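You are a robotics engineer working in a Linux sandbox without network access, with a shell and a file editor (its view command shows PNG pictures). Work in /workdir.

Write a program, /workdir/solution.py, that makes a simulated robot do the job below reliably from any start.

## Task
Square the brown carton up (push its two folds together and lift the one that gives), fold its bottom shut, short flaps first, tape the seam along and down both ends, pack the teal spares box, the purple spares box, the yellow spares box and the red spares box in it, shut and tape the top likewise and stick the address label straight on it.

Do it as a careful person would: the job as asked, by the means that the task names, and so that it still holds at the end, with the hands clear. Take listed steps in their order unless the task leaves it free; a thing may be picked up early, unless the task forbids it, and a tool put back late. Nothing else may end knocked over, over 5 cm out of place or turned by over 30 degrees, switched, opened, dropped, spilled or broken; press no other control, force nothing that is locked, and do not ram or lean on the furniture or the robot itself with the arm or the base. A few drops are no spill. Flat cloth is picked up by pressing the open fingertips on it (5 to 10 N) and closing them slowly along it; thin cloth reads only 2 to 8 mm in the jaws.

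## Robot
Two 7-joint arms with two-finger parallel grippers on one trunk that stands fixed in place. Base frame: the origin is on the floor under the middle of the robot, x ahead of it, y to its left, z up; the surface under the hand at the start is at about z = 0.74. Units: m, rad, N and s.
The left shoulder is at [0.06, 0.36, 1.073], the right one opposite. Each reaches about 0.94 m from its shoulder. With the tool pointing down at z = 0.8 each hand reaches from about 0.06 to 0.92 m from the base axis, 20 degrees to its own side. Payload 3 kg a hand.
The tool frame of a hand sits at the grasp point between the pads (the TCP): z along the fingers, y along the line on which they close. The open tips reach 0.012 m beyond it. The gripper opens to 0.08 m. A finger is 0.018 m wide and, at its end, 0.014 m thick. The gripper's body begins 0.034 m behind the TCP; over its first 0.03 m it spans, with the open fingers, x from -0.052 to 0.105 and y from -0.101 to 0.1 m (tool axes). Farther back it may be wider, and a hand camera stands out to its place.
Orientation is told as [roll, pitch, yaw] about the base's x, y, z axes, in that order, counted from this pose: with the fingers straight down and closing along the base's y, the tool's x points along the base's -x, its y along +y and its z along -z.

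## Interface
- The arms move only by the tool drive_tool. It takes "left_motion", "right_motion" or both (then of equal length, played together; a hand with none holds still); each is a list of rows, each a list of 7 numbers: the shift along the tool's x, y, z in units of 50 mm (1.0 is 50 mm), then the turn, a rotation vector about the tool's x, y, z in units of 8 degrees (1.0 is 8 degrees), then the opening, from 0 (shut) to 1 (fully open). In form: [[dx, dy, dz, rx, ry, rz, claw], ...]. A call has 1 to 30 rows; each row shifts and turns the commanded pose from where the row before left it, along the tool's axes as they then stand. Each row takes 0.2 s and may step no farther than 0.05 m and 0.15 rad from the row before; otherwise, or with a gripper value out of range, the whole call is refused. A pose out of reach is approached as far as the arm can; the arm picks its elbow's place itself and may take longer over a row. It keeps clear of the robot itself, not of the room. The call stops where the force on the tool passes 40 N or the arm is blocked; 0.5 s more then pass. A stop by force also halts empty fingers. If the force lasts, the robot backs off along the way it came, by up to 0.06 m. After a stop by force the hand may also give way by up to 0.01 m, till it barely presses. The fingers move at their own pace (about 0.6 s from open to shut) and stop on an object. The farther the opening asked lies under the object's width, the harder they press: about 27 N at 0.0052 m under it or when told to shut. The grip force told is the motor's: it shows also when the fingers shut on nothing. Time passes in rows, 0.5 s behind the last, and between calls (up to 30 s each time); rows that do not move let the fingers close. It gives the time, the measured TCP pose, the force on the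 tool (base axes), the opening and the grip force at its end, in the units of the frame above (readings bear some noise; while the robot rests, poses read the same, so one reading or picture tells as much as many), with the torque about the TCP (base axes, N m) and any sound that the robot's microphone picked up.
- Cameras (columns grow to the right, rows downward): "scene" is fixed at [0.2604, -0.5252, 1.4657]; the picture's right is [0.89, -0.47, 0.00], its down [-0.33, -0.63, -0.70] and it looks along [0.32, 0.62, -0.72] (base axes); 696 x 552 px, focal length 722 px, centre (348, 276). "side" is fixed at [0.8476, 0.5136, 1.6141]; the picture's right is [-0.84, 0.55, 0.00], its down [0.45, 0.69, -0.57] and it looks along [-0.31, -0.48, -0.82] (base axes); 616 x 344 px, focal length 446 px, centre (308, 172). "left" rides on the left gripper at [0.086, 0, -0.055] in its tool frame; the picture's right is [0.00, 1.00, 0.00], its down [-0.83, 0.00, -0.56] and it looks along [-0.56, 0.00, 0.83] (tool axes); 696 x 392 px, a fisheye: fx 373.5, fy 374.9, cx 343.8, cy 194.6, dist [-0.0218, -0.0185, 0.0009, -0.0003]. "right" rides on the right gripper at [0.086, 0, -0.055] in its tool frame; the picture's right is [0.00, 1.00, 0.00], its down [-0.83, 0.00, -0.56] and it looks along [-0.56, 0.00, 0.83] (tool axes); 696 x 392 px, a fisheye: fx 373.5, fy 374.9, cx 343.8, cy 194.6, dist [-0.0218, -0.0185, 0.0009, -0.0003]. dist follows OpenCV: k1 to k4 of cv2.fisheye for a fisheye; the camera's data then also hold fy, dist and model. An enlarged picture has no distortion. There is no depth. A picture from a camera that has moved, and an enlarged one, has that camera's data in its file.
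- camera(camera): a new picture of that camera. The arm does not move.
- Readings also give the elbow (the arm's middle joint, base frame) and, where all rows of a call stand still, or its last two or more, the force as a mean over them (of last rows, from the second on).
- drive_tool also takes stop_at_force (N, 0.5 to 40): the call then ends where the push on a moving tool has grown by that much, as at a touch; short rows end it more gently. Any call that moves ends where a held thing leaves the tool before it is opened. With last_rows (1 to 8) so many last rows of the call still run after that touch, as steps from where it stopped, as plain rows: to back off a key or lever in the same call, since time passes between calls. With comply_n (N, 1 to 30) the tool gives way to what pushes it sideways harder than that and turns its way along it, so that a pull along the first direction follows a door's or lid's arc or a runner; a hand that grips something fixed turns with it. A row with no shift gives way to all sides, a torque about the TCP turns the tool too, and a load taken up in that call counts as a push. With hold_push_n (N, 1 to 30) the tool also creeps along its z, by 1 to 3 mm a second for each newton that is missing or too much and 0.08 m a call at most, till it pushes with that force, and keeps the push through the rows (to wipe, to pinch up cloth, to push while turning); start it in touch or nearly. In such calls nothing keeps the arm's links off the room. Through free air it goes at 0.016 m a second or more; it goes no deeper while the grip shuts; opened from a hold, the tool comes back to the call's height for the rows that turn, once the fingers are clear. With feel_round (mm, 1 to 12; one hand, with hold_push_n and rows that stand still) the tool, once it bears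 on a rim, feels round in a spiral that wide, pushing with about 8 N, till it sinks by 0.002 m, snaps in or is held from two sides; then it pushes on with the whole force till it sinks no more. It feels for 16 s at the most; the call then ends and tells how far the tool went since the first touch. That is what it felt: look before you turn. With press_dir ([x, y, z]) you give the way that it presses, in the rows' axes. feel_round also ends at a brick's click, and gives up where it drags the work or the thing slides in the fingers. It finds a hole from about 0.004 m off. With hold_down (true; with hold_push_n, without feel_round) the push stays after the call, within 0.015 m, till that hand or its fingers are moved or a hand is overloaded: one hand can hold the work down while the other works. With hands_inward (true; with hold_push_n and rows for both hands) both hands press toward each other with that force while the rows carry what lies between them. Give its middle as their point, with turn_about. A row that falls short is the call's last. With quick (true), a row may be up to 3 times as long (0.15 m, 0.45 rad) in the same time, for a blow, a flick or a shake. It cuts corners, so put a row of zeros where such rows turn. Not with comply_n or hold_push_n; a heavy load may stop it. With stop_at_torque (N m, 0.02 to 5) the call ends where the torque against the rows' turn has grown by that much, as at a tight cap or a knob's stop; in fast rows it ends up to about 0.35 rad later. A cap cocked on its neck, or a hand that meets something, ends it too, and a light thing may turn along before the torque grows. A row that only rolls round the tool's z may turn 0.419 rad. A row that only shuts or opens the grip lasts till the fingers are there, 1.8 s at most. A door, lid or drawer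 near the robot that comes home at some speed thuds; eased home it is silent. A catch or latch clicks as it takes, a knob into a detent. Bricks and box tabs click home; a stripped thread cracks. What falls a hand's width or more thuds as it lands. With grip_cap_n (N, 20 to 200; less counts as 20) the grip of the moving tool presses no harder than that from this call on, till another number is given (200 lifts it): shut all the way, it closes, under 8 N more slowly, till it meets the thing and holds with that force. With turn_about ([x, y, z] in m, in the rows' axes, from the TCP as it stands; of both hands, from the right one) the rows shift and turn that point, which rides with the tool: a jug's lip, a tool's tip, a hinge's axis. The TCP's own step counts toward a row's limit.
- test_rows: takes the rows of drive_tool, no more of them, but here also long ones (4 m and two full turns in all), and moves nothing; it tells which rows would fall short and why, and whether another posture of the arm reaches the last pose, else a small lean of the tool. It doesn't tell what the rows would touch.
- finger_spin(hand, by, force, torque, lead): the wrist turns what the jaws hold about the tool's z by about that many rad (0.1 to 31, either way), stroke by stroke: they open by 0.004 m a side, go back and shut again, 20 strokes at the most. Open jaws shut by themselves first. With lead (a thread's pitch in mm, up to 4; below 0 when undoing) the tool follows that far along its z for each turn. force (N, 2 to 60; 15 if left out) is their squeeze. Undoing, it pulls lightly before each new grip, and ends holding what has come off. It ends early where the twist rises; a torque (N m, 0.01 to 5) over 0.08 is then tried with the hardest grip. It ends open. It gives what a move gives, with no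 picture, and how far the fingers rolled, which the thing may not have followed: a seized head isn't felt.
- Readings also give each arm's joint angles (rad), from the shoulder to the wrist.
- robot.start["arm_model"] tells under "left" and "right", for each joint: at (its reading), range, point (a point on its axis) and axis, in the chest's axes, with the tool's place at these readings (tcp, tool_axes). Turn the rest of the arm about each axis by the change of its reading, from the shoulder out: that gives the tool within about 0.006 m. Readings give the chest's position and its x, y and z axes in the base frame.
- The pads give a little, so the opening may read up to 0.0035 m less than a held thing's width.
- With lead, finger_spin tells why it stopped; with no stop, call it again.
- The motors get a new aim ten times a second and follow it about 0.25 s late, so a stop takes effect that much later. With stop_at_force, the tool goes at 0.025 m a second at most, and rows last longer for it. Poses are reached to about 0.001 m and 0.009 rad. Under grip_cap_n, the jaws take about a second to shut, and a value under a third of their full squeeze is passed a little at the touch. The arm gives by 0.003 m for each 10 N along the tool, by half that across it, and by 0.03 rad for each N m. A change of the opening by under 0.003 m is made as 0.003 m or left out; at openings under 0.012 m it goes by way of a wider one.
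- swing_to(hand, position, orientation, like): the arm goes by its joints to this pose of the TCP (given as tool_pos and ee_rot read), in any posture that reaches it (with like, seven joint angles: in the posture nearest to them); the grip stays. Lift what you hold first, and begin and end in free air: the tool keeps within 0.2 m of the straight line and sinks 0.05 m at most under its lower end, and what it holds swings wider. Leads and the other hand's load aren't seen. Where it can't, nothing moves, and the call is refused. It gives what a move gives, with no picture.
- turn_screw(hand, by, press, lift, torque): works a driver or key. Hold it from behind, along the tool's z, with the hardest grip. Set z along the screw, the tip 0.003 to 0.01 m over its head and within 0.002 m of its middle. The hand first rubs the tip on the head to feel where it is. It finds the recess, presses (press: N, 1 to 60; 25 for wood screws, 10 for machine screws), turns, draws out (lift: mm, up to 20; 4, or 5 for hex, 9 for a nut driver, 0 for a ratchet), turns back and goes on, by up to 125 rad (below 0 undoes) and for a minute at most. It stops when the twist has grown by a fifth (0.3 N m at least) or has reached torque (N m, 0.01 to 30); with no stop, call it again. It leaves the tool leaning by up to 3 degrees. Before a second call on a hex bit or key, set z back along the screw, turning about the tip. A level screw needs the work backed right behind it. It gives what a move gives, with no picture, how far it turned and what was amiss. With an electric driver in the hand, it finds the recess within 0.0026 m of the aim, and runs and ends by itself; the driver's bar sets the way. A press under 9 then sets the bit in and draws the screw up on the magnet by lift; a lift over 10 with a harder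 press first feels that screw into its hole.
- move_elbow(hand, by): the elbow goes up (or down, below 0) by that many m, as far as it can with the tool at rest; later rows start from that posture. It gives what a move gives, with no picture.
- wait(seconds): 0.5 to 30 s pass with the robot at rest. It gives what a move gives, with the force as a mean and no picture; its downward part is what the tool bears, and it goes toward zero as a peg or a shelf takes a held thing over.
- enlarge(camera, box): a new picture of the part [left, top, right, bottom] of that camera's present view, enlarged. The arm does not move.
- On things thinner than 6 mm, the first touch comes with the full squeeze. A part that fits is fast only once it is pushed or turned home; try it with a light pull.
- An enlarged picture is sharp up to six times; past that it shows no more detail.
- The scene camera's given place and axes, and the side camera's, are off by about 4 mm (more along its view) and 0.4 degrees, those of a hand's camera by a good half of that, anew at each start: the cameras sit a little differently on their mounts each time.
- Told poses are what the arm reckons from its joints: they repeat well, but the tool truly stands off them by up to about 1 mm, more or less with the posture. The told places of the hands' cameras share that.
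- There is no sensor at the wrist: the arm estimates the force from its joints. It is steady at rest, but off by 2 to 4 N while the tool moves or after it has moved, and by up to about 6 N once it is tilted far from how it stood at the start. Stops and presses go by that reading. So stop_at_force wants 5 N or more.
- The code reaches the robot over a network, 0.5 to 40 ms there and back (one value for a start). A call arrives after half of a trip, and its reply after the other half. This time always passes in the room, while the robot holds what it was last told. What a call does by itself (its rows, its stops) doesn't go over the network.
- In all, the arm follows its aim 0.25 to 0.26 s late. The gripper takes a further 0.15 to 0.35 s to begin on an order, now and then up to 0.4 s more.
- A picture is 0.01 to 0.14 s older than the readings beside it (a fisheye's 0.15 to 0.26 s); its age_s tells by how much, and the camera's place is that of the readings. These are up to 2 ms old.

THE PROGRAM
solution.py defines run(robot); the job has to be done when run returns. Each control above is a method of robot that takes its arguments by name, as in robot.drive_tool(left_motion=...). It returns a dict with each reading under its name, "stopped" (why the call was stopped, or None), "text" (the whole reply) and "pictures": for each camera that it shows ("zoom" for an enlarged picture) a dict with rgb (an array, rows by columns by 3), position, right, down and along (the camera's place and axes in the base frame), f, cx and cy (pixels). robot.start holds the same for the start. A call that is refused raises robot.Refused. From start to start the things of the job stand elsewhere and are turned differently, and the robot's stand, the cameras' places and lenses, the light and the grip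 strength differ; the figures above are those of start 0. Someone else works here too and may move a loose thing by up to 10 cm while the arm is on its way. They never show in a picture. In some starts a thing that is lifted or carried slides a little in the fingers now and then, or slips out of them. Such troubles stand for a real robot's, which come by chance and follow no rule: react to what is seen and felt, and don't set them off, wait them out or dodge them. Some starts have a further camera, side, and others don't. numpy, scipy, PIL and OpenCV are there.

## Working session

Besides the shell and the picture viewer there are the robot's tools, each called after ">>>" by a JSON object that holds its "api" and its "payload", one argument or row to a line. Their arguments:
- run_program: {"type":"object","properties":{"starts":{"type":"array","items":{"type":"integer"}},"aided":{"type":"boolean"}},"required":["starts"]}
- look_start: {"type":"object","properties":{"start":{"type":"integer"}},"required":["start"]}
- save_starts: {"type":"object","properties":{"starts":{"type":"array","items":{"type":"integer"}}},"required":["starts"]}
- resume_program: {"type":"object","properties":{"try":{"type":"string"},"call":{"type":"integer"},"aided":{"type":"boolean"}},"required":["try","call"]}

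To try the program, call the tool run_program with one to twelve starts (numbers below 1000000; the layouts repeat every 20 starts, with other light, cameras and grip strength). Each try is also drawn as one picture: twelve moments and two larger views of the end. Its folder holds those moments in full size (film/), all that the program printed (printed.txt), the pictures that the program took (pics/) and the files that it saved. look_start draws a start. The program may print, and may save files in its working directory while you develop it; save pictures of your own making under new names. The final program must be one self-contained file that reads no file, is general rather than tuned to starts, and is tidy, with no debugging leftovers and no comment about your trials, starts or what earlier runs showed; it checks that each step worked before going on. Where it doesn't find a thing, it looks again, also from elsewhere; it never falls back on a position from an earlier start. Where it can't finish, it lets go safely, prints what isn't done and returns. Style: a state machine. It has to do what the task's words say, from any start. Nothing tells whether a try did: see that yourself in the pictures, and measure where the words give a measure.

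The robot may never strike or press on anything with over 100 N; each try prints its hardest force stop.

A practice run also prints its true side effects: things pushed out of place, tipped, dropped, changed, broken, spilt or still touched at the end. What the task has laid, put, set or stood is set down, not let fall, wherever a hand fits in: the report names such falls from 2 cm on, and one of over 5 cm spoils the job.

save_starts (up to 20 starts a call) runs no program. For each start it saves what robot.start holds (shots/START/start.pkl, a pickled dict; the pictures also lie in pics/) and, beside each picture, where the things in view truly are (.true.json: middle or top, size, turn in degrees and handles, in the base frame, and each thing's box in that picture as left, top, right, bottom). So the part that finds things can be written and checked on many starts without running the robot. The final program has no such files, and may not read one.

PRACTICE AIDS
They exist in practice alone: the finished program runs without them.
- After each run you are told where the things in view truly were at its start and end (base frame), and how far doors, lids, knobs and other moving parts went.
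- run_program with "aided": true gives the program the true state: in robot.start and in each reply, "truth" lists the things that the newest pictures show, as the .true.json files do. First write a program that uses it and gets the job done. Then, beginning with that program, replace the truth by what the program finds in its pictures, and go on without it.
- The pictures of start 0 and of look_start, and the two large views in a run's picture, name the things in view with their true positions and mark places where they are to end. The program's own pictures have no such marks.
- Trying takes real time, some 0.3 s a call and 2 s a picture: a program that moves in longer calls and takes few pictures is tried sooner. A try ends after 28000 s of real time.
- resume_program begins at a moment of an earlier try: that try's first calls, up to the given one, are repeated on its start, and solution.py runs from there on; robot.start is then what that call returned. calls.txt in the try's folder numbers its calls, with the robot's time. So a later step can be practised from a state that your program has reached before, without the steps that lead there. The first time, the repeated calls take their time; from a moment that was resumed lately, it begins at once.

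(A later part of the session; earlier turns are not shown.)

```bash
cd /workdir && cat src/p2_vision.py
```

```text
# -------------------------------------------------------------------- vision

CAMERA = vec(0.086, 0.0, -0.055)        # a hand's camera in its tool frame
CAMERA_TILT = 34.3

COLOURS = {                             # hue, its tolerance, least and most saturation
    'brown': (-58, 13, 0.20, 0.70),
    'orange': (-60, 12, 0.47, 9.0),
    'yellow': (-79, 9, 0.30, 9.0),
    'red': (-5, 20, 0.20, 9.0),
    'teal': (178, 25, 0.12, 9.0),
    'purple': (64, 22, 0.18, 9.0),
}

CELL = 0.004                            # the grid on which things are searched
GRID = np.stack(np.meshgrid(np.arange(0.05, 1.15, CELL), np.arange(-0.85, 0.85, CELL),
                            indexing='ij'), -1)
BORDER = 56                             # cells round the grid that hold no thing's middle
PLACES = GRID[BORDER:-BORDER, BORDER:-BORDER]


def viewpoint(target, distance, yaw, tilt):
    """The goal from which the camera faces yaw and sees target, tilt off vertical."""
    R = rz(yaw) @ ry(CAMERA_TILT - 5 - tilt) @ DOWN
    sight = rz(yaw) @ vec(sin(tilt), 0, -cos(tilt))
    return Goal(target - distance * sight - R @ CAMERA, R, 1.0)


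def sample(image, uv):
    maps = uv.reshape(len(uv), -1, 2).astype(np.float32)
    found = cv2.remap(image, maps, None, cv2.INTER_LINEAR, borderValue=0)
    return found.reshape(uv.shape[:-1] + image.shape[2:])


def level(outline, z):
    return np.c_[outline, np.full(len(outline), z)]


def prism(outline, low, high):
    """The faces of an upright prism, each with four corners."""
    below, above = level(outline, low), level(outline, high)
    sides = np.stack([below, np.roll(below, 1, 0), np.roll(above, 1, 0), above], 1)
    top = [above[[k, k + 1, -k - 2, -k - 1]] for k in range(len(above) // 2 - 1)]
    return np.concatenate([sides, top])


def rectangle(x0, x1, y0, y1):
    return np.array([[x0, y0], [x1, y0], [x1, y1], [x0, y1]])


def circle(centre, radius, count=24):
    angles = np.linspace(0, 360, count, endpoint=False)
    return centre[:2] + radius * np.c_[cos(angles), sin(angles)]


class Eye:
    """A hand's camera: how it sits on its mount, and how it renders grey."""

    spread = vec(0.0025, 0.0025, 0.003, 0.25, 0.25, 0.25)

    def __init__(self):
        self.values = np.zeros(6)
        self.prior = np.zeros(6)
        self.grey = None


class View:
    """One picture of a hand's camera."""

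    def __init__(self, picture, eye, pose, width):
        self.picture, self.eye = picture, eye
        self.rgb = picture['rgb'].astype(np.float32)
        self.axes = np.array([picture[k] for k in ('right', 'down', 'along')]).T
        self.open = np.zeros(self.rgb.shape[:2], np.float32)
        self.open[3:-3, 3:-3] = 1
        for s in (1, -1):
            finger = prism(rectangle(-0.012, 0.011, s * (width / 2 - 0.003),
                                     s * (width / 2 + 0.028)), -0.034, TIP + 0.002)
            finger[..., 1] -= s * 0.01 * (abs(finger[..., 1]) > width / 2) * (finger[..., 2] > 0)
            self.open *= 1 - self.cover(finger @ pose[1].T + pose[0])
        shades = np.log(cv2.GaussianBlur(self.rgb, (0, 0), 0.8) + 6)
        if eye.grey is None:
            eye.grey = self.table_shade(shades)
        red, green, blue = np.moveaxis(shades - eye.grey, -1, 0)
        self.hue = np.degrees(np.arctan2(blue - green, red - green))
        self.saturation = np.hypot(blue - green, red - green)
        self.light = np.minimum(np.minimum(red, green), blue)
        self.masks = {}

    def table_shade(self, shades):
        uv = self.project(level(GRID[90:180:2, 90:340:2].reshape(-1, 2), TABLE))
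        found = sample(shades, uv[sample(self.open, uv) > 0.99])
        tint = np.ptp(found, axis=1)
        return np.median(found[tint < np.percentile(tint, 25) + 0.08], axis=0)

    def project(self, points):
        pic, mount = self.picture, self.eye.values
        q = (points - pic['position']) @ self.axes - mount[:3]
        q = q - np.cross(np.radians(mount[3:]), q)
        radius = np.maximum(np.hypot(q[..., 0], q[..., 1]), 1e-9)
        angle = np.minimum(np.arctan2(radius, q[..., 2]), 1.4)
        angle = angle * np.polyval([*pic['dist'][::-1], 1], angle ** 2)
        scale = (angle / radius)[..., None] * (pic['f'], pic['fy'])
        return q[..., :2] * scale + (pic['cx'], pic['cy'])

    def cover(self, faces):
        """Where in the picture these faces lie."""
        steps = np.linspace(0, 1, 6, endpoint=False)[:, None]
        rims = faces[:, :, None] + steps * (np.roll(faces, -1, 1) - faces)[:, :, None]
        covered = np.zeros(self.rgb.shape[:2], np.uint8)
        for rim in self.project(rims.reshape(len(faces), -1, 3)):
            cv2.fillPoly(covered, [np.round(rim * 16).astype(np.int32)], 1, shift=4)
        return covered.astype(np.float32)

    def mask(self, colour):
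        """How much each pixel has this colour: 1 or more where it has."""
        if colour not in self.masks:
            if colour == 'white':
                mask = self.light / 0.3
            elif colour == 'dim':
                mask = 1 - self.light / 0.3
            elif colour == 'dark':
                mask = np.clip(-self.light / 0.35, 0, 1) * (self.saturation < 0.2)
            else:
                hue, tolerance, least, most = COLOURS[colour]
                mask = ((abs(wrap(self.hue - hue)) < tolerance)
                        & (self.saturation > least) & (self.saturation < most))
            self.masks[colour] = mask.astype(np.float32)
        return self.masks[colour]


def around(point, radius):
    """The places within radius of a point."""
    return np.linalg.norm(PLACES - point[:2], axis=-1) < radius


def share(views, colour, points):
    """For each point, the share of the views showing it that show this colour there."""
    hits, seen = 0.0, 0.0
    for view in views:
        uv = view.project(points)
        shown = sample(view.open, uv)
        hits = hits + shown * np.clip(sample(view.mask(colour), uv), 0, 1)
        seen = seen + shown
    return np.where(seen > 0.5, hits / np.maximum(seen, 0.5), np.nan)


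class Thing:
    """A solid on the table. Its values are x, y, yaw and those that shape it."""

    yaws = np.arange(-90, 90, 5)
    shape = ()                          # (usual value, spread) of the further values

    def __init__(self, x=0.0, y=0.0, yaw=0.0):
        self.values = vec(x, y, yaw, *[usual for usual, _ in self.shape])
        self.prior = self.values.copy()
        self.spread = vec(0.02, 0.02, 10, *[spread for _, spread in self.shape])
        self.support = 0.0              # the share of its outline that was found
        self.base = TABLE               # the height of what it stands on
        self.dropped = False

    @property
    def frame(self):
        return Frame(*self.values[:3], self.base)

    def parts(self):
        """[(colour, faces)] in its own frame."""
        raise NotImplementedError

    def marks(self):
        """[(colour, points)]: where it shows which colour, to search by."""
        raise NotImplementedError

    def search(self, views, allowed):
        """Move to the allowed place where the marks agree best with the views."""
        maps, marks = {}, []
        for colour, points in self.marks():
            for point in points:
                key = colour, round(point[2] / 0.005) * 0.005
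                if key not in maps:
                    plane = np.dstack([GRID, np.full(GRID.shape[:2], self.base + key[1])])
                    maps[key] = np.nan_to_num(share(views, colour, plane), nan=0.4)
                marks.append((maps[key], point))
        rows, columns = PLACES.shape[:2]
        self.values[3:] = self.prior[3:]
        best = -1.0
        for yaw in self.yaws:
            total = np.zeros((rows, columns), np.float32)
            for found, point in marks:
                i, j = np.round(rz(yaw) @ point / CELL).astype(int)[:2] + BORDER
                total += found[i:i + rows, j:j + columns]
            total = cv2.blur(total, (3, 3)) * allowed / len(marks)
            cell = np.unravel_index(total.argmax(), total.shape)
            if total[cell] > best:
                best = total[cell]
                self.values[:3] = self.prior[:3] = *PLACES[cell], yaw


def agreement(thing, views):
    """In pixels, how far the thing's silhouette covers its colour and nothing else."""
    return sum(np.vdot(view.cover(thing.frame.to_base(faces)) * view.open,
                       np.minimum(view.mask(colour), 1) - 0.5)
               for view in views for colour, faces in thing.parts())


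def try_values(thing, views, which, choices, margin=0.0):
    """Give some of a thing's values the choice that agrees clearly better with the views."""
    best, best_score = thing.values[which].copy(), agreement(thing, views) + margin
    for choice in choices:
        thing.values[which] = choice
        score = agreement(thing, views)
        if score > best_score:
            best, best_score = choice, score
            thing.prior[which] = choice
    thing.values[which] = best


class Outline:
    """Points of one part's outline, matched to the edges that a view shows."""

    def __init__(self, thing, part, view, reach):
        self.thing, self.part, self.view = thing, part, view
        colour, faces = thing.parts()[part]
        faces = thing.frame.to_base(faces)
        corners = faces.shape[1]
        ends = view.project(faces)
        counts = (np.linalg.norm(np.roll(ends, -1, 1) - ends, axis=-1) // 6 + 1).astype(int)
        self.first = np.repeat(np.arange(counts.size), counts.ravel())
        self.second = self.first // corners * corners + (self.first + 1) % corners
        self.along = np.concatenate([(np.arange(n) + 0.5) / n for n in counts.ravel()])[:, None]
        uv = self.pixels()
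        run = self.pixels(0.01) - uv
        normal = run[:, ::-1] * (1, -1) / (np.linalg.norm(run, axis=1, keepdims=True) + 1e-9)
        covered = view.cover(faces)
        ahead, behind = (sample(covered, uv + 2.5 * s * normal) for s in (1, -1))
        self.normal = normal * np.sign(behind - ahead)[:, None]
        lines = uv[:, None] + np.arange(-reach - 3, reach + 4)[:, None] * self.normal[:, None]
        shown = (abs(behind - ahead) > 0.9) & (sample(view.open, lines).min(axis=1) > 0.99)
        self.shown = int(shown.sum())
        profile = sample(view.mask(colour), lines)
        n = 2 * reach + 1
        fall = sum(profile[:, k:k + n] - profile[:, k + 4:k + 4 + n] for k in range(3)) / 3
        offsets = np.arange(-reach, reach + 1)
        nearness = np.minimum(fall, 1) + 0.1 * fall - 0.25 * abs(offsets) / (reach + 3)
        self.edge = uv + offsets[nearness.argmax(axis=1), None] * self.normal
        for _ in range(2):
            self.edge = self.edge + self.halfway(self.edge)[:, None] * self.normal
        keep = shown & (fall.max(axis=1) > 0.5)
        for name in ('first', 'second', 'along', 'normal', 'edge'):
            setattr(self, name, getattr(self, name)[keep])

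    def halfway(self, uv):
        """How far out from uv the colour is halfway between inside and outside."""
        line = uv[:, None] + np.linspace(-2.5, 2.5, 11)[:, None] * self.normal[:, None]
        shades = sample(self.view.rgb, line)
        shades = shades - shades[:, -1:]
        inside = shades[:, :1]
        amount = (shades * inside).sum(-1) / ((inside ** 2).sum(-1) + 1e-3)
        return 5.5 * np.clip(amount, 0, 1).mean(axis=1) - 2.75

    def pixels(self, further=0.0):
        corners = self.thing.frame.to_base(self.thing.parts()[self.part][1]).reshape(-1, 3)
        a, b = corners[self.first], corners[self.second]
        return self.view.project(a + (self.along + further) * (b - a))

    def errors(self):
        return ((self.pixels() - self.edge) * self.normal).sum(axis=1)


def fit(things, views, eyes=(), reaches=(12, 6, 3, 3)):
    """Fit the things' outlines to the views, and with eyes, the cameras' mounts too."""
    unknowns = [(owner, k) for owner in (*things, *eyes) for k in range(len(owner.values))]
    for reach in reaches:
        outlines = [Outline(thing, part, view, reach) for thing in things
                    for part in range(len(thing.parts())) for view in views]
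        matched = [outline for outline in outlines if len(outline.edge)]
        for _ in range(2 if matched else 0):
            errors = [outline.errors() for outline in matched]
            slopes = []
            for owner, k in unknowns:
                owner.values[k] += 0.01 * owner.spread[k]
                slopes.append(np.concatenate([
                    o.errors() - e if owner in (o.thing, o.view.eye) else 0 * e
                    for o, e in zip(matched, errors)]) / 0.01)
                owner.values[k] -= 0.01 * owner.spread[k]
            slopes, errors = np.array(slopes), np.concatenate(errors)
            weights = 0.3 / (1 + (errors / (0.35 * reach)) ** 2)
            pull = vec(*[(o.prior[k] - o.values[k]) / o.spread[k] for o, k in unknowns])
            steps = np.linalg.solve((slopes * weights) @ slopes.T + np.eye(len(unknowns)),
                                    pull - slopes @ (weights * errors))
            for (owner, k), step in zip(unknowns, steps):
                owner.values[k] += step * owner.spread[k]
    for thing in things:
        own = [outline for outline in outlines if outline.thing is thing]
        thing.support = sum(len(o.edge) for o in own) / max(sum(o.shown for o in own), 20)
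```

```bash
cd /workdir && cat dev/harness.py; cat dev/T dev/B dev/L dev/S; ls runs/096_start47 | head -80
```

```text
"""dev wrapper: logging, truth comparison, checkpoints"""
import sys,os,pickle,time,builtins,traceback,json
sys.path.insert(0,'/workdir/dev')
import sol
from sol import *
np.set_printoptions(precision=4,suppress=True,linewidth=220)
LOG=open('log.txt','a',buffering=1)
def log(*a): builtins.print(*a,file=LOG)
sol.print=lambda *a: (log('!!',*a),builtins.print(*a))
def r(v,n=3): return str(np.round(v,n).tolist()).replace(', ',' ')
WATCH=(); WATCHCAM=('scene',)
def watch(s,rep):
    T=s.T; f=vec(*T['brown carton']['centre']); out=f"carton{r(f)} {T['brown carton']['yaw']}/{T['brown carton'].get('tilt')}"
    g=s.fresh.get('red tape gun')
    if g:
        R=Rotation.from_euler('xyz',rep['right_ee_rot']).as_matrix(); p=vec(*rep['right_tool_pos'])
        out+=f" gun{r((vec(*g['centre'])-p)@R*1e3,0)} h{r((vec(*g['handles'][0])-p)@R*1e3,0)} w{rep['right_grip_width']} g{rep['right_gripper_force']} F{r(rep['right_force'],0)}"
    return out
class Spy:
    def __init__(s,robot,n=0): s._r=robot; s.start=robot.start; s.Refused=robot.Refused; s.n=n; s.T={}; s.fresh={}; s.t=robot.start['time']; s.calls=open('trace.txt','a',buffering=1); s.note(robot.start)
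    def note(s,rep):
        if rep.get('truth'):
            s.fresh={t['name']:t for t in rep['truth']}; s.T.update(s.fresh)
    def __getattr__(s,name):
        def f(**kw):
            if LIMIT and s.n>=LIMIT: raise Stop()
            rep=getattr(s._r,name)(**kw); s.n+=1; s.note(rep); s.t=rep.get('time',s.t)
            if name!='camera':
                fr=[x for x in traceback.extract_stack() if x.filename.endswith('sol.py') and x.name not in('move','go','both','run','travel','<lambda>')]
                hs=[h for h in HANDS if h+'_motion' in kw or kw.get('hand')==h] or HANDS
                heard=[l[7:] for l in rep['text'].split('\n') if l.startswith('heard')]
                line=f"{s.n} {s.t:.0f}s {'>'.join(f'{x.name}:{x.lineno}' for x in fr[-2:])} "+' '.join(f"{h[0].upper()}{r(rep[h+'_tool_pos'])} F{r(rep[h+'_force'],1)} T{r(rep[h+'_wrist_torque'],2)} w{rep[h+'_grip_width']} g{rep[h+'_gripper_force']} q{r(rep[h+'_joint angles'],1)} el{r(rep[h+'_elbow'],2)}" for h in hs)+f" {heard or ''} {rep['stopped'] or ''}"
                s.calls.write(line+'\n')
                odd=[x for x in heard if set(x.replace(',',' ').split())-{'rip'}]
                if rep['stopped'] or odd or 'out of reach' in rep['text']: log('   ',s.n,f"{fr[-1].name}:{fr[-1].lineno}",name,odd or '',(rep['stopped'] or '')[:100],[l[:150] for l in rep['text'].split('\n') if 'out of reach' in l] or '')
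                if WATCH and fr[-1].name in WATCH:
                    for cam in WATCHCAM: q=s._r.camera(camera=cam); s.note(q)
                    s.n+=len(WATCHCAM); log('   W',s.n,fr[-1].name,watch(s,rep))
                if rep['left_elbow'][1]>0.45: log('    elbow',s.n,rep['left_elbow'])
            return rep
        return f
def name(t): return t.colour if isinstance(t,Box) else type(t).__name__+('' if not isinstance(t,Carton) else '/'+'SL'[t.lying]+'os'[t.shut])
def versus(t,T):
    try:
        if isinstance(t,FlatCarton): c=T['brown carton']; yaw=c['yaw']+90; P=vec(*c['centre'])+rz(yaw)@vec(0,-.08,0); per=360
        elif isinstance(t,Carton):
            f=vec(*T['brown carton']['centre']); k=T.get('brown carton back wall'); fl=' '.join(''.join(w[0] for w in n.split()[2:4])+f"={v['now']:.0f}" for n,v in T.items() if 'now' in v and 'carton' in n and abs(v['now'])>.5)
            if k is None: return f" true front {r(f)} yaw {T['brown carton']['yaw']} {fl}"
            P=(f+k['centre'])/2; return f" err{r((t.values[:2]-P[:2])*1e3,1)} z{P[2]:.3f} yaw {T['brown carton']['yaw']} {fl}"
        elif isinstance(t,Box): c=T[t.colour+' spares box']; yaw=c['yaw']+90; P=vec(*c['centre']); per=90 if t.colour=='yellow' else 180
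        elif isinstance(t,Label): c=T['address label']; yaw=c['yaw']+90; P=vec(*c['centre']); per=360
        elif isinstance(t,Gun): c=T['red tape gun']; yaw=c['yaw']; P=vec(*c['centre']); per=360
        else: return ''
        return f" err{r([*((t.values[:2]-P[:2])*1e3),wrap(t.values[2]-yaw,per)],1)}"
    except KeyError: return ''
def desc(t,T): return f"{name(t)}{r(t.values[:2])} {r(t.values[2:],0 if len(t.values)>3 else 1)} s{t.support:.2f}{versus(t,T)}"
_ai=sol.area_inside
def _area(v,c,b):
    a=_ai(v,c,b); log('      area',b.colour,round(a*1e6)); return a
sol.area_inside=_area
_fit=sol.fit
def _f(things,*a,**k):
    _fit(things,*a,**k)
    if sys._getframe(1).f_code.co_name=='finish': log('      LABEL',desc(things[0],{}))
sol.fit=_f
_tw=sol.twist
def _twist(h,g):
    t=_tw(h,g)
    if sys._getframe(1).f_code.co_name=='travel' and abs(t-easy_yaw(h,g[0]))>150: log('      TWIST',h,round(t),round(t-easy_yaw(h,g[0])),[f'{x.name}:{x.lineno}' for x in traceback.extract_stack()[-5:-2]])
    return t
sol.twist=_twist
class Stop(BaseException): pass
STATES=[n for n,f in vars(Job).items() if callable(f)]; STATES=STATES[STATES.index('survey'):]
class DevJob(Job):
    until=None
    def shoot(s,*hands):
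        v=Job.shoot(s,*hands[:1]); s.T=dict(s.robot.fresh)
        for h in hands[1:]: v+=Job.shoot(s,h); s.T.update(s.robot.fresh)
        for i,(h,x) in enumerate(zip(hands,v)): pickle.dump((x.picture,s.eyes[h].values.copy(),s.eyes[h].grey,s.arms.pose(h),s.arms.width(h),s.T),open(f'view{s.robot.n-len(hands)+i+1:03d}.pkl','wb')) if SAVE else 0
        return v
    def find(s,t,views):
        ok=Job.find(s,t,views); v=versus(t,s.T)
        if not ok and sys._getframe(1).f_code.co_name!='look_at_carton' or ok and (isinstance(t,Carton) or t.support<0.75): log('    ',s.robot.n,'find' if ok else 'MISS',desc(t,s.T if ok else {}))
        return ok
    def still_there(s,t,views):
        ok=Job.still_there(s,t,views); log('    ',s.robot.n,'near' if ok else 'MOVED',desc(t,s.T)); return ok
    def check_hold(s,*views):
        Job.check_hold(s,*views); h=s.held; e=''
        t=s.T.get('red tape gun' if isinstance(h.thing,Gun) else h.thing.colour+' spares box')
        if t:
            c=h.thing.frame(z=h.thing.size[2]/2) if isinstance(h.thing,Box) else h.thing.frame(0,0,.029)
            e=f"true{r(((vec(*t['centre'])-h.pose[0])@h.pose[1]-(c-h.grasp.p)@h.grasp.R)*1e3,0)} tilt{t.get('tilt')}"
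        log('    ',s.robot.n,'SLID' if abs(h.values[3])>5 or abs(h.values[:3]).max()>.006 or h.support<.6 else 'held',name(h.thing),r(h.values*[1e3,1e3,1e3,1,1],1),f's{h.support:.2f}',e)
    def choose_place(s):
        p=Job.choose_place(s); log('     place',r(p.origin[:2]),*[r(e.values*[1e3,1e3,1e3,1,1,1],1) for e in s.eyes.values()],desc(s.leaflet,{})); return p
def wrapstate(n):
    def f(s,*a,**k):
        if not a and not k and sys._getframe(1).f_code.co_name=='run':
            log(f'[{s.robot.n}|{s.robot.t:.0f}s] {n}')
            d={k:v for k,v in vars(s).items() if k not in('robot','arms','survey')}; pickle.dump((n,d,s.arms.aim,s.arms.grip),open(f'ck{s.robot.n:03d}.pkl','wb'))
            if n==s.until: raise Stop()
        return getattr(Job,n)(s,*a,**k)
    f.__name__=n; return f
for n in STATES: setattr(DevJob,n,wrapstate(n))
SAVE=True
def main(robot,ck=None,until=None,state=None,watch=(),cams=('scene',),limit=None):
    global WATCH,WATCHCAM,LIMIT; WATCH=watch; WATCHCAM=cams; LIMIT=limit
    if isinstance(ck,(int,tuple)):
        import glob,re
        c=[]
        for run in (ck if isinstance(ck,tuple) else (ck,)):
          for f in glob.glob(f'/workdir/runs/{run:03d}_*/log.txt'):
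            for m in re.finditer(r'^\[(\d+)\|(\d+)s\]',open(f).read(),re.M):
                if abs(int(m[2])-robot.start['time'])<40:
                    p=f'{os.path.dirname(f)}/ck{int(m[1]):03d}.pkl'; a=pickle.load(open(p,'rb'))[2]
                    c.append((abs(int(m[2])-robot.start['time'])*.001+sum(np.linalg.norm(a[h][0]-robot.start[h+'_tool_pos']) for h in HANDS),p))
        ck=min(c)[1]; log('from',ck,sorted(c)[:2])
    n=int(ck[-7:-4]) if ck else 0
    job=DevJob(Spy(robot,n)); job.until=until
    if ck:
        st,d,job.arms.aim,job.arms.grip=pickle.load(open(ck,'rb')); vars(job).update(d); job.survey=getattr(job,state or st)
    try: job.run()
    except Stop: pass
    except Exception: log(traceback.format_exc()); raise
    log('END done',job.done,{k:v for k,v in job.visits.items() if v>2},f'{job.robot.t:.0f}s')
#!/bin/bash
# T run start from to [q]: trace lines
cd /workdir; awk -v a=$3 -v b=$4 '$1>=a&&$1<=b' runs/$(printf %03d $1)_start$2/trace.txt | if [ -z "$5" ]; then sed -E 's/ q\[[^]]*\] el\[[^]]*\]//g'; else sed -E 's/F\[[^]]*\] T\[[^]]*\] //g'; fi | sed -E 's/^([0-9]+) [0-9]+s ([a-z_]+:[0-9]+>)?/\1 /; s/0\././g' | cut -c1-200
#!/bin/bash
# brief log of the last N runs: troubles, misses, odd finds
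cd /workdir; for d in $(ls -d runs/* | tail -${1:-1}); do echo "== $d $(grep -c . $d/trace.txt)"; awk '/^\[/{st=$0;next} /MISS (Carton\/So|Flat)/&&st~/stand_up/{next} /!!|END|MISS|MOVED|stopped|reach|elbow|Trace|Error|\[.[a-r]|\[.[t-z]|SLID|TWIST|LABEL/{ if(st!=last){printf "%s\n",st;last=st}; print substr($0,1,170)}' $d/log.txt | head -${2:-25}; done
#!/bin/bash
n=${1:-$(ls /workdir/runs | tail -1 | cut -c1-3)}; n=$(printf %03d $((10#$n)))
for d in /workdir/runs/${n}_*; do echo "== $d"; cat $d/log.txt; done
#!/bin/bash
# S [args of harness.main]: build and install the dev stub
cd /workdir; python3 src/build.py; python3 -m pyflakes dev/sol.py 2>/dev/null
cat > solution.py <<EOT
import sys; sys.path.insert(0,'/workdir/dev')
import harness
def run(robot): harness.main(robot,$1)
EOT
python3 -c "import sys; sys.path.insert(0,'dev'); import sol"
calls.txt
ck000.pkl
ck016.pkl
ck024.pkl
ck043.pkl
ck059.pkl
ck064.pkl
ck076.pkl
ck091.pkl
ck104.pkl
ck125.pkl
ck181.pkl
ck210.pkl
ck231.pkl
ck260.pkl
film
film.png
log.txt
pics
printed.txt
solution.py
trace.txt
view002.pkl
view003.pkl
view005.pkl
view006.pkl
view008.pkl
view009.pkl
view011.pkl
view012.pkl
view018.pkl
view019.pkl
view021.pkl
view022.pkl
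view026.pkl
view027.pkl
view029.pkl
view030.pkl
view045.pkl
view046.pkl
view061.pkl
view062.pkl
view066.pkl
view067.pkl
view069.pkl
view070.pkl
view078.pkl
view079.pkl
view081.pkl
view082.pkl
view093.pkl
view094.pkl
view096.pkl
view097.pkl
view106.pkl
view107.pkl
view111.pkl
view113.pkl
view119.pkl
view127.pkl
view128.pkl
view132.pkl
view134.pkl
view140.pkl
view143.pkl
view144.pkl
view146.pkl
view150.pkl
view161.pkl
view165.pkl
view183.pkl
view184.pkl
view188.pkl
view190.pkl
view191.pkl
view193.pkl
view194.pkl
view196.pkl
view197.pkl
view199.pkl
```

```bash
cd /workdir && for s in 40 47 50 58; do echo "== $s"; grep -n -i -B1 -A2 'left the tool' runs/096_start$s/log.txt | cut -c1-260; done
```

```text
== 40
134-     562 held Gun [-0.0 0.0 0.8 0.1 1.1] s0.94 true[1.0 -0.0 0.0] tilt0
135:    564 put_down:1449 drive_tool  stopped in row 4 (right hand): the held thing left the tool; the commanded pose is now the measured  
136:!! finish: stopped in row 4 (right hand): the held thing left the tool; the commanded pose is now the measured one
137-    565 wait:236 wait ['thud']  
138-[569|1212s] finish
== 47
29-     119 held Gun [-0.0 -0.4 -0.1 0.3 1.3] s0.95 true[0.0 -1.0 -1.0] tilt0
30:    120 pick_up:1420 drive_tool  stopped in row 7 (right hand): the held thing left the tool; the commanded pose is now the measured  
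31:!! tape: stopped in row 7 (right hand): the held thing left the tool; the commanded pose is now the measured one
32-[125|322s] tape
33-     128 find Carton/So[0.53 -0.091] [27.0 2.0 88.0 88.0 53.0 54.0] s0.97 err[0.2 0.6] z0.871 yaw -153.0 fb=52 bb=51 rb=89 lb=96 bw=92 lw=88 rw=88 ft=1 bt=1
--
43-    172 roll:1752 drive_tool ['snap']  
44:    175 put_down:1447 drive_tool  stopped in row 22 (right hand): the held thing left the tool; the commanded pose is now the measured 
45:!! tape: stopped in row 22 (right hand): the held thing left the tool; the commanded pose is now the measured one
46-[181|434s] tape
47-     184 find Carton/So[0.532 -0.09] [28.0 2.0 88.0 88.0 81.0 81.0] s0.96 err[0.1 0.5] z0.871 yaw -153.0 fb=90 bb=90 rb=92 lb=96 bw=92 lw=88 rw=88 ft=1 bt=1
--
58-     225 held Gun [-0.0 -0.3 -0.0 -0.6 0.9] s0.78 true[0.0 -0.0 0.0] tilt0
59:    226 pick_up:1420 drive_tool  stopped in row 12 (right hand): the held thing left the tool; the commanded pose is now the measured 
60:!! tape: stopped in row 12 (right hand): the held thing left the tool; the commanded pose is now the measured one
61-    227 wait:236 wait ['thud, thud']  
62-[231|520s] tape
== 50
29-     133 held Gun [-0.0 -2.1 -0.1 0.0 0.8] s0.85 true[-0.0 0.0 -0.0] tilt0
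30:    134 pick_up:1420 drive_tool  stopped in row 7 (right hand): the held thing left the tool; the commanded pose is now the measured  
31:!! tape: stopped in row 7 (right hand): the held thing left the tool; the commanded pose is now the measured one
32-[139|347s] tape
33-     142 find Carton/So[0.534 -0.094] [27.0 2.0 88.0 88.0 52.0 52.0] s0.97 err[-0.4 -1.0] z0.871 yaw -153.0 fb=51 bb=51 rb=90 lb=97 bw=91 lw=89 rw=89 bt=1
== 58
140-    541 roll:1752 drive_tool ['snap']  
141:    544 put_down:1447 drive_tool ['thud'] stopped in row 16 (right hand): the held thing left the tool; the commanded pose is now the measured 
142:!! tape: stopped in row 16 (right hand): the held thing left the tool; the commanded pose is now the measured one
143-[550|1151s] tape
144-     553 find Carton/Ss[0.535 -0.088] [28.0 -0.0 88.0 88.0 82.0 82.0] s0.99 err[1.0 0.2] z0.792 yaw 28.0 ft=90 bt=90 rt=91 lt=92 bw=92 rw=88 lw=88 rb=91
```

```bash
cd /workdir && dev/T 96 47 114 124; echo; dev/T 96 47 170 180; echo; dev/T 96 47 220 229; echo; dev/T 96 50 128 136; echo; dev/T 96 40 555 566; echo; dev/T 96 58 540 548; echo; for d in runs/093_* runs/096_*; do echo $d $(grep -E 'pick_up' $d/trace.txt | grep ' R\[' | sed -E 's/.* w([0-9.]+) g([0-9.]+).*/\1:\2/' | tr '\n' ' '); done
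```

```text
114 reach_down:1407 R[.51 -.447 .839] F[-.3 1.3 -1.3] T[.01 -.29 .03] w.0562 g.1  
115 reach_down:1408 R[.51 -.447 .768] F[.0 -.8 -.9] T[.23 -.08 .18] w.0562 g.0  
116 take_gun:1485 R[.51 -.447 .769] F[-.2 -.1 -.8] T[.09 -.1 .03] w.027 g.0  
117 take_gun:1486 R[.526 -.442 .77] F[-.9 -.1 -1.3] T[-.1 -.26 .07] w.027 g.1  
118 pick_up:1414 R[.526 -.442 .768] F[-1.0 .1 -.2] T[-.02 .02 -.01] w.022 g24.8  
120 pick_up:1420 R[.526 -.441 .834] F[1.5 1.7 -1.8] T[-.18 .03 -.01] w.0 g19.7  stopped in row 7 (right hand): the held thing left the tool; the commanded pose is now the measured one
121 wait:236 L[.54 .3 1.09] F[-.1 .7 .4] T[-.16 .05 -.02] w.0796 g.0 R[.526 -.441 .834] F[.5 1.2 -1.9] T[.06 -.02 .03] w.0 g19.4  
122 let_go:1310 L[.54 .3 1.116] F[1.4 .5 .0] T[-.28 .05 -.17] w.0796 g.0 R[.534 -.438 .857] F[.8 1.5 -1.3] T[-.08 .06 .08] w.0 g19.5  
123 rest:259 L[.54 .3 1.09] F[.0 1.6 .2] T[-.33 .09 .11] w.0796 g.0  
124 rest:257 R[.533 -.44 1.07] F[.6 1.1 -2.3] T[-.2 -.07 .05] w.0 g19.6  

170 roll:1752 R[.352 -.182 1.037] F[3.8 3.2 -7.2] T[.18 .06 .4] w.022 g24.9  
171 roll:1752 R[.354 -.182 1.037] F[2.3 1.8 -7.3] T[-.09 .07 .42] w.022 g25.7  
172 roll:1752 R[.355 -.181 1.037] F[.7 1.3 -6.2] T[-.14 .25 .41] w.022 g24.7 ['snap'] 
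173 roll:1752 R[.325 -.197 1.037] F[5.4 2.8 -7.1] T[.07 .12 .67] w.022 g24.8  
174 tape:1745 L[.499 -.032 1.038] F[2.0 .2 .6] T[-.02 .03 -.15] w.0796 g.1  
175 put_down:1447 R[.52 -.443 .997] F[3.1 5.0 -.5] T[-.23 .08 .33] w.0 g19.5  stopped in row 22 (right hand): the held thing left the tool; the commanded pose is now the measured one
176 wait:236 L[.499 -.032 1.038] F[1.8 2.6 .7] T[-.22 .12 -.3] w.0796 g.1 R[.52 -.443 .997] F[2.9 5.2 -.5] T[-.25 .09 .35] w.0 g19.6  
177 let_go:1310 L[.492 -.02 1.058] F[.5 1.8 -.7] T[-.11 -.06 -.38] w.0796 g.0 R[.542 -.436 1.008] F[3.0 4.6 -.8] T[-.21 .02 .2] w.0 g19.7  
178 rest:257 L[.492 -.02 1.07] F[1.2 1.4 -1.4] T[-.12 -.16 -.27] w.0796 g.0  
179 rest:259 L[.54 .301 1.09] F[.7 -1.7 -.2] T[-.06 -.02 .04] w.0796 g.1  
180 rest:257 R[.542 -.436 1.07] F[3.6 4.5 -1.5] T[-.25 -.01 .29] w.0 g19.6  

220 reach_down:1407 R[.352 -.439 .839] F[.0 -.8 -.6] T[.11 -.13 .05] w.0562 g.1  
221 reach_down:1408 R[.352 -.44 .769] F[.3 -.2 -1.4] T[-.02 -.38 .05] w.0562 g.0  
222 take_gun:1485 R[.352 -.44 .769] F[.4 -.3 -1.4] T[-.03 -.37 .03] w.027 g.1  
223 take_gun:1486 R[.361 -.455 .769] F[1.2 .6 -1.8] T[-.07 -.24 .04] w.027 g.0  
224 pick_up:1414 R[.361 -.455 .769] F[.8 .4 -1.2] T[.11 -.24 .09] w.022 g25.4  
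226 pick_up:1420 R[.361 -.455 .896] F[2.4 1.2 -1.3] T[.09 -.01 .17] w.0 g2.2  stopped in row 12 (right hand): the held thing left the tool; the commanded pose is now the measured one
227 wait:236 L[.54 .3 1.09] F[-.1 1.1 .2] T[-.21 -.03 .11] w.0796 g.1 R[.361 -.455 .896] F[2.7 1.5 -1.5] T[.04 -.09 .3] w.0 g19.7 ['thud, thud'] 
228 let_go:1310 L[.54 .3 1.115] F[.9 1.0 .3] T[-.22 .04 -.16] w.0796 g.1 R[.37 -.47 .913] F[2.2 .2 -2.0] T[.02 -.08 .11] w.0 g19.9  
229 rest:259 L[.539 .3 1.09] F[.5 1.2 .7] T[-.17 .16 .03] w.0796 g.1  

128 reach_down:1407 R[.588 -.486 .839] F[.3 .6 .5] T[-.19 .07 .03] w.0559 g.1  
129 reach_down:1408 R[.587 -.486 .769] F[.8 -.8 .5] T[-.02 .13 .04] w.0559 g.1  
130 take_gun:1485 R[.587 -.486 .77] F[.7 -.8 .5] T[-.01 .13 .05] w.0269 g.0  
131 take_gun:1486 R[.604 -.487 .769] F[-1.3 1.5 .7] T[-.25 .09 -.06] w.0269 g.0  
132 pick_up:1414 R[.604 -.487 .769] F[-1.9 2.1 3.7] T[-.03 .26 -.07] w.022 g33.5  
134 pick_up:1420 R[.591 -.486 .833] F[1.2 -.8 -.6] T[-.07 .18 -.02] w.0 g26.4  stopped in row 7 (right hand): the held thing left the tool; the commanded pose is now the measured one
135 wait:236 L[.54 .3 1.09] F[.8 -1.7 -.7] T[.3 .0 -.04] w.0796 g.0 R[.591 -.486 .833] F[1.4 -.8 -.4] T[-.07 .2 -.01] w.0 g26.5  
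136 let_go:1310 L[.54 .3 1.114] F[.5 .8 .3] T[-.01 -.06 -.1] w.0796 g.1 R[.6 -.486 .856] F[1.4 .7 -1.4] T[-.18 .19 .19] w.0 g26.5  

555 look:1327 R[.51 -.446 .969] F[.6 2.3 -2.1] T[-.12 .15 .03] w.0797 g.0  
557 reach_down:1407 R[.51 -.447 .839] F[.0 1.5 -.7] T[-.06 .01 -.08] w.0557 g.1  
558 reach_down:1408 R[.51 -.449 .769] F[-1.3 .6 -.9] T[-.07 -.07 -.05] w.0557 g.0  
559 take_gun:1485 R[.51 -.449 .769] F[-1.3 .5 -1.2] T[-.04 -.1 -.07] w.0269 g.0  
560 take_gun:1486 R[.525 -.441 .77] F[-.2 2.1 -1.5] T[-.23 -.03 .06] w.0269 g.2  
561 pick_up:1414 R[.525 -.441 .77] F[-.3 1.9 -1.4] T[-.15 -.04 .1] w.0221 g4.6  
563 pick_up:1420 R[.526 -.44 .967] F[.3 1.4 -3.6] T[-.03 .09 .0] w.0218 g41.0  
564 put_down:1449 R[.521 -.342 .996] F[-.2 -.2 1.3] T[.16 -.11 -.05] w.0 g32.2  stopped in row 4 (right hand): the held thing left the tool; the commanded pose is now the measured one
565 wait:236 L[.54 .3 1.09] F[-.7 .0 .2] T[-.06 -.2 -.25] w.08 g.2 R[.521 -.342 .996] F[.0 .3 1.9] T[.19 -.1 -.02] w.0 g32.1 ['thud'] 
566 let_go:1310 L[.54 .3 1.115] F[-1.0 1.4 -1.8] T[-.13 -.26 -.21] w.08 g.1 R[.541 -.332 1.007] F[.7 -.5 2.0] T[.26 -.04 -.05] w.0 g32.1  

540 roll:1752 R[.359 -.181 .96] F[-2.1 -3.3 -5.7] T[.23 .3 -.49] w.022 g29.5  
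541 roll:1752 R[.36 -.181 .96] F[-4.0 -3.9 -5.7] T[.11 .5 -.44] w.022 g3.2 ['snap'] 
542 roll:1752 R[.331 -.196 .96] F[.3 -2.7 -6.1] T[.2 .1 -.15] w.022 g29.9  
543 tape:1745 L[.502 -.03 .96] F[.3 -.3 -1.6] T[-.05 -.26 .06] w.08 g.0  
544 put_down:1447 R[.554 -.437 1.052] F[-1.5 -2.8 -.5] T[.09 -.19 -.16] w.0 g23.3 ['thud'] stopped in row 16 (right hand): the held thing left the tool; the commanded pose is now the measured one
545 wait:236 L[.502 -.03 .96] F[.4 -.5 -1.1] T[.0 -.24 .18] w.08 g.0 R[.554 -.437 1.052] F[-2.0 -3.3 -.4] T[.05 -.18 -.26] w.0 g23.3  
546 let_go:1310 L[.496 -.018 .98] F[.3 -1.3 -.5] T[.14 -.31 -.07] w.08 g.0 R[.573 -.449 1.063] F[-1.6 -1.7 -.9] T[.1 -.26 -.3] w.0 g23.8  
547 rest:257 L[.496 -.018 1.07] F[.6 .1 -.8] T[-.04 -.25 .0] w.08 g.1  
548 rest:259 L[.541 .299 1.09] F[-.3 -.7 .1] T[.21 -.24 -.04] w.08 g.0  

runs/093_start21 0.0221:43.6 0.0219:43.6 0.0221:44.1 0.0219:43.8
runs/093_start22 0.022:35.9 0.022:35.8 0.0222:36.0 0.022:35.8 0.022:35.5 0.022:35.9 0.022:35.9 0.022:36.4
runs/093_start23 0.022:41.4 0.0218:41.0 0.022:40.9 0.0218:40.9
runs/093_start25 0.0221:34.1 0.0219:34.2 0.0221:33.4 0.0219:34.3
runs/093_start28 0.022:42.6 0.022:43.2 0.022:42.8 0.022:42.9 0.022:43.8 0.022:43.1 0.022:42.7 0.022:43.4
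runs/093_start29 0.0221:21.9 0.0221:21.8
runs/093_start33 0.0221:38.7 0.0219:38.9 0.0221:39.3 0.0219:39.0
runs/093_start34 0.022:42.5 0.022:42.8 0.022:43.3 0.022:42.8 0.022:43.1 0.022:42.7 0.022:43.4 0.022:42.6
runs/093_start35 0.0218:28.4 0.0218:27.9 0.0218:28.0 0.0218:27.6 0.0222:27.9 0.0218:28.0 0.0218:27.6 0.0218:27.7
runs/093_start36 0.0219:29.1 0.0219:29.2
runs/093_start37 0.0218:42.4 0.0218:42.2 0.0218:42.1 0.0218:42.1
runs/093_start39 0.0223:21.0 0.022:21.2 0.0221:21.1 0.022:20.8
runs/096_start29 0.0221:21.8 0.0221:21.8
runs/096_start36 0.0219:29.2 0.0219:29.2 0.0219:28.5 0.0219:29.2 0.0219:29.0 0.0219:28.4 0.0219:29.1 0.0218:29.0
runs/096_start40 0.0221:40.8 0.0218:40.5 0.0221:41.7 0.0218:41.3 0.0221:41.2 0.0218:40.8 0.0221:40.6 0.0218:41.0
runs/096_start44 0.022:34.7 0.022:35.2 0.022:35.1 0.022:35.1
runs/096_start46 0.022:29.6 0.0219:29.9 0.022:30.3 0.0219:29.8
runs/096_start47 0.022:24.8 0.0:19.7 0.0223:25.6 0.022:25.2 0.022:25.4 0.0:20.2
runs/096_start50 0.022:33.5 0.0:26.4 0.022:34.2 0.0218:33.6 0.022:33.6 0.0218:34.6
runs/096_start51 0.022:29.0 0.0219:29.0 0.022:29.2 0.0219:28.9
runs/096_start52 0.0221:23.4 0.0221:23.3 0.0221:23.0 0.0221:23.9
runs/096_start58 0.022:30.1 0.022:29.8 0.022:29.8 0.022:29.6 0.022:29.5 0.022:30.2
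```

```bash
cd /workdir && for d in runs/093_* runs/096_*; do echo $d $(grep -c 'left the tool' $d/trace.txt) $(grep -c SLID $d/log.txt); done; grep -h SLID runs/093_*/log.txt runs/096_*/log.txt | cut -c1-150; cat runs/096_start47/printed.txt | cut -c1-200
```

```text
runs/093_start21 0 1
runs/093_start22 0 0
runs/093_start23 0 1
runs/093_start25 0 0
runs/093_start28 0 0
runs/093_start29 0 0
runs/093_start33 0 0
runs/093_start34 0 0
runs/093_start35 0 1
runs/093_start36 1 0
runs/093_start37 0 0
runs/093_start39 0 0
runs/096_start29 0 0
runs/096_start36 0 1
runs/096_start40 1 0
runs/096_start44 0 0
runs/096_start46 0 5
runs/096_start47 3 0
runs/096_start50 1 0
runs/096_start51 0 0
runs/096_start52 0 0
runs/096_start58 1 0
     51 SLID yellow [0.0 0.0 0.0 0.0 0.0] s0.00 true[1.0 0.0 0.0] tilt0
     145 SLID Gun [3.5 -1.5 1.1 0.3 -0.0] s0.59 true[0.0 1.0 1.0] tilt91
     77 SLID purple [-0.5 1.0 -0.4 1.0 0.1] s0.58 true[1.0 -0.0 0.0] tilt0
     615 SLID Gun [0.0 1.3 21.9 -6.6 0.5] s0.90 true[-3.0 -1.0 20.0] tilt59
     418 SLID Gun [-3.6 0.7 11.5 -4.6 -0.3] s0.70 true[-5.0 0.0 9.0] tilt85
     424 SLID Gun [-3.5 0.9 11.6 -4.4 -0.1] s0.95 true[-4.0 0.0 9.0] tilt85
     435 SLID Gun [-2.7 0.8 11.1 -5.4 0.1] s0.95 true[-5.0 1.0 8.0] tilt90
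     439 SLID Gun [-2.7 0.9 10.8 -5.4 0.2] s0.95 true[-5.0 0.0 8.0] tilt90
     448 SLID Gun [-2.7 1.1 10.4 -5.2 0.1] s0.95 true[-5.0 1.0 8.0] tilt60
tape: stopped in row 7 (right hand): the held thing left the tool; the commanded pose is now the measured one
tape: stopped in row 22 (right hand): the held thing left the tool; the commanded pose is now the measured one
tape: the tape gun has moved
tape: stopped in row 12 (right hand): the held thing left the tool; the commanded pose is now the measured one
tape: not found: Gun
tape: not found: Gun
Not done: tape its bottom, pack the boxes, fold its top shut, tape its top, stick the label on
```

```bash
cd /workdir && cat dev/ends.py dev/w.py dev/ed.py; ls runs/096_start58/film; python3 dev/ends.py 96 40 47 58 29
```

```text
"""rectified views of both ends and the top after check_tape: ends.py run start..."""
from w import *
import re,os
def rect(v,o,a,b,w,h,k=2500):
    g=np.stack(np.meshgrid(np.arange(-w,w,1/k),np.arange(-h,h,1/k)),-1)
    return sample(v.picture['rgb'],v.project(o+g[...,:1]*a+g[...,1:]*b))[...,::-1]
def best(vs,o,n):
    def sc(v):
        s=v.picture['position']-o; uv=v.project(o[None])
        return s@n/np.linalg.norm(s)**3*(sample(v.open,uv[None])[0,0]>.5)
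    return max(vs,key=sc)
rows=[]
for st in sys.argv[2:]:
    d=rundir(sys.argv[1],st); L=re.findall(r'^\[(\d+)\|\d+s\] (\w+)',open(d+'/log.txt').read(),re.M)+[('999','end')]
    row=[]
    for (n,s),(m,_) in zip(L,L[1:]):
        if s!='check_tape' or m=='999': continue
        ns=[i for i in range(int(n),int(m)+1) if os.path.exists(f'{d}/view{i:03d}.pkl')]
        vs,T=load(d,*ns); top=ck(d,int(m))['carton'].top.moved(z=SKIN); X,Y=top.R[:,0],top.R[:,1]; w=HALF_LENGTH+SKIN
        ims=[rect(best(vs,top(-w,0,-.04),-X),top(-w,0,-.045),-Y,-UP,.04,.06,1600),rect(best(vs,top(),UP),top(),X,-Y,.12,.06,1600)[:,:][:192],rect(best(vs,top(w,0,-.04),X),top(w,0,-.045),Y,-UP,.04,.06,1600)]
        im=np.hstack([i[:192] for i in ims]); im=cv2.convertScaleAbs(im,alpha=1.5); cv2.putText(im,f'{st}:{n}',(2,12),0,.45,(255,255,255)); row.append(im)
    rows+=row
save(rows,2)
"""offline helpers: load saved views of a run"""
import sys,pickle,glob,time; sys.path.insert(0,'/workdir/dev')
from sol import *
np.set_printoptions(precision=4,suppress=True,linewidth=200)
def rundir(run,start=None): return sorted(glob.glob(f'/workdir/runs/{int(run):03d}_start{start if start is not None else "*"}'))[0]
def load(d,*ns):
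    vs=[];T={}
    for n in ns:
        pic,mount,grey,pose,width,t=pickle.load(open(f'{d}/view{n:03d}.pkl','rb')); e=Eye(); e.values=mount; e.grey=grey
        vs.append(View(pic,e,pose,width)); T.update(t)
    return vs,T
def draw(v,things,k=1.5,flip=True):
    im=cv2.resize(v.picture['rgb'][...,::-1],None,fx=k,fy=k,interpolation=cv2.INTER_CUBIC); im[cv2.resize(v.open,im.shape[1::-1])<.5]//=2
    for t in things:
        for j in range(len(t.parts())):
            o=Outline(t,j,v,3)
            for a in getattr(o,'missing',[]): cv2.circle(im,tuple(np.round((a+.5)*k-.5).astype(int)),1,(255,0,255),-1)
            if len(o.edge):
                for a,e in zip(o.pixels(),o.errors()): cv2.circle(im,tuple(np.round((a+.5)*k-.5).astype(int)),1,(0,255,0) if abs(e)<1 else (0,0,255) if e>0 else (255,0,0),-1)
    return im[::-1,::-1].copy() if flip and v.picture['down'][2]>0 else im
def save(ims,cols=2,name='m'):
    while len(ims)%cols: ims.append(ims[0]*0)
    cv2.imwrite(f'/workdir/v/{name}.png',np.vstack([np.hstack(ims[i:i+cols]) for i in range(0,len(ims),cols)]))
def ck(d,n): return pickle.load(open(f'{d}/ck{n:03d}.pkl','rb'))[1]
_oi=Outline.__init__
def draw2(v,things,k=2,box=None):
    im=cv2.resize(v.picture['rgb'][...,::-1],None,fx=k,fy=k,interpolation=cv2.INTER_CUBIC); im[cv2.resize(v.open,im.shape[1::-1])<.5]//=2
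    for t in things:
        for c,f in t.parts():
            m=cv2.resize(v.cover(t.frame.to_base(f)),im.shape[1::-1],interpolation=cv2.INTER_LINEAR)>.5
            cs,_=cv2.findContours(m.astype(np.uint8),cv2.RETR_LIST,cv2.CHAIN_APPROX_NONE)
            for q in cs:
                for p in q[::4,0]: im[p[1],p[0]]=(0,255,0)
    if box is not None:
        c=(v.project(box[0])*k).astype(int); h=box[1]; im=cv2.copyMakeBorder(im,h,h,h,h,0)[c[1]:c[1]+2*h,c[0]:c[0]+2*h]
    return im[::-1,::-1].copy() if v.picture['down'][2]>0 else im
def sub(f,*pairs):
    p='/workdir/src/'+[x for x in __import__('os').listdir('/workdir/src') if x.startswith(f'p{f}_')][0]; s=open(p).read()
    for a,b in zip(pairs[::2],pairs[1::2]):
        assert s.count(a)==1,(s.count(a),a); s=s.replace(a,b)
    open(p,'w').write(s)
def between(f,a,b,new):
    p='/workdir/src/'+[x for x in __import__('os').listdir('/workdir/src') if x.startswith(f'p{f}_')][0]; s=open(p).read()
    assert s.count(a)==1,(s.count(a),a); i=s.index(a); j=s.index(b,i+1) if b else len(s); open(p,'w').write(s[:i]+new+s[j:])
00_0s.png
01_34s.png
02_74s.png
03_130s.png
04_220s.png
05_310s.png
06_457s.png
07_634s.png
08_828s.png
09_1037s.png
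10_1216s.png
11_1379s.png
```

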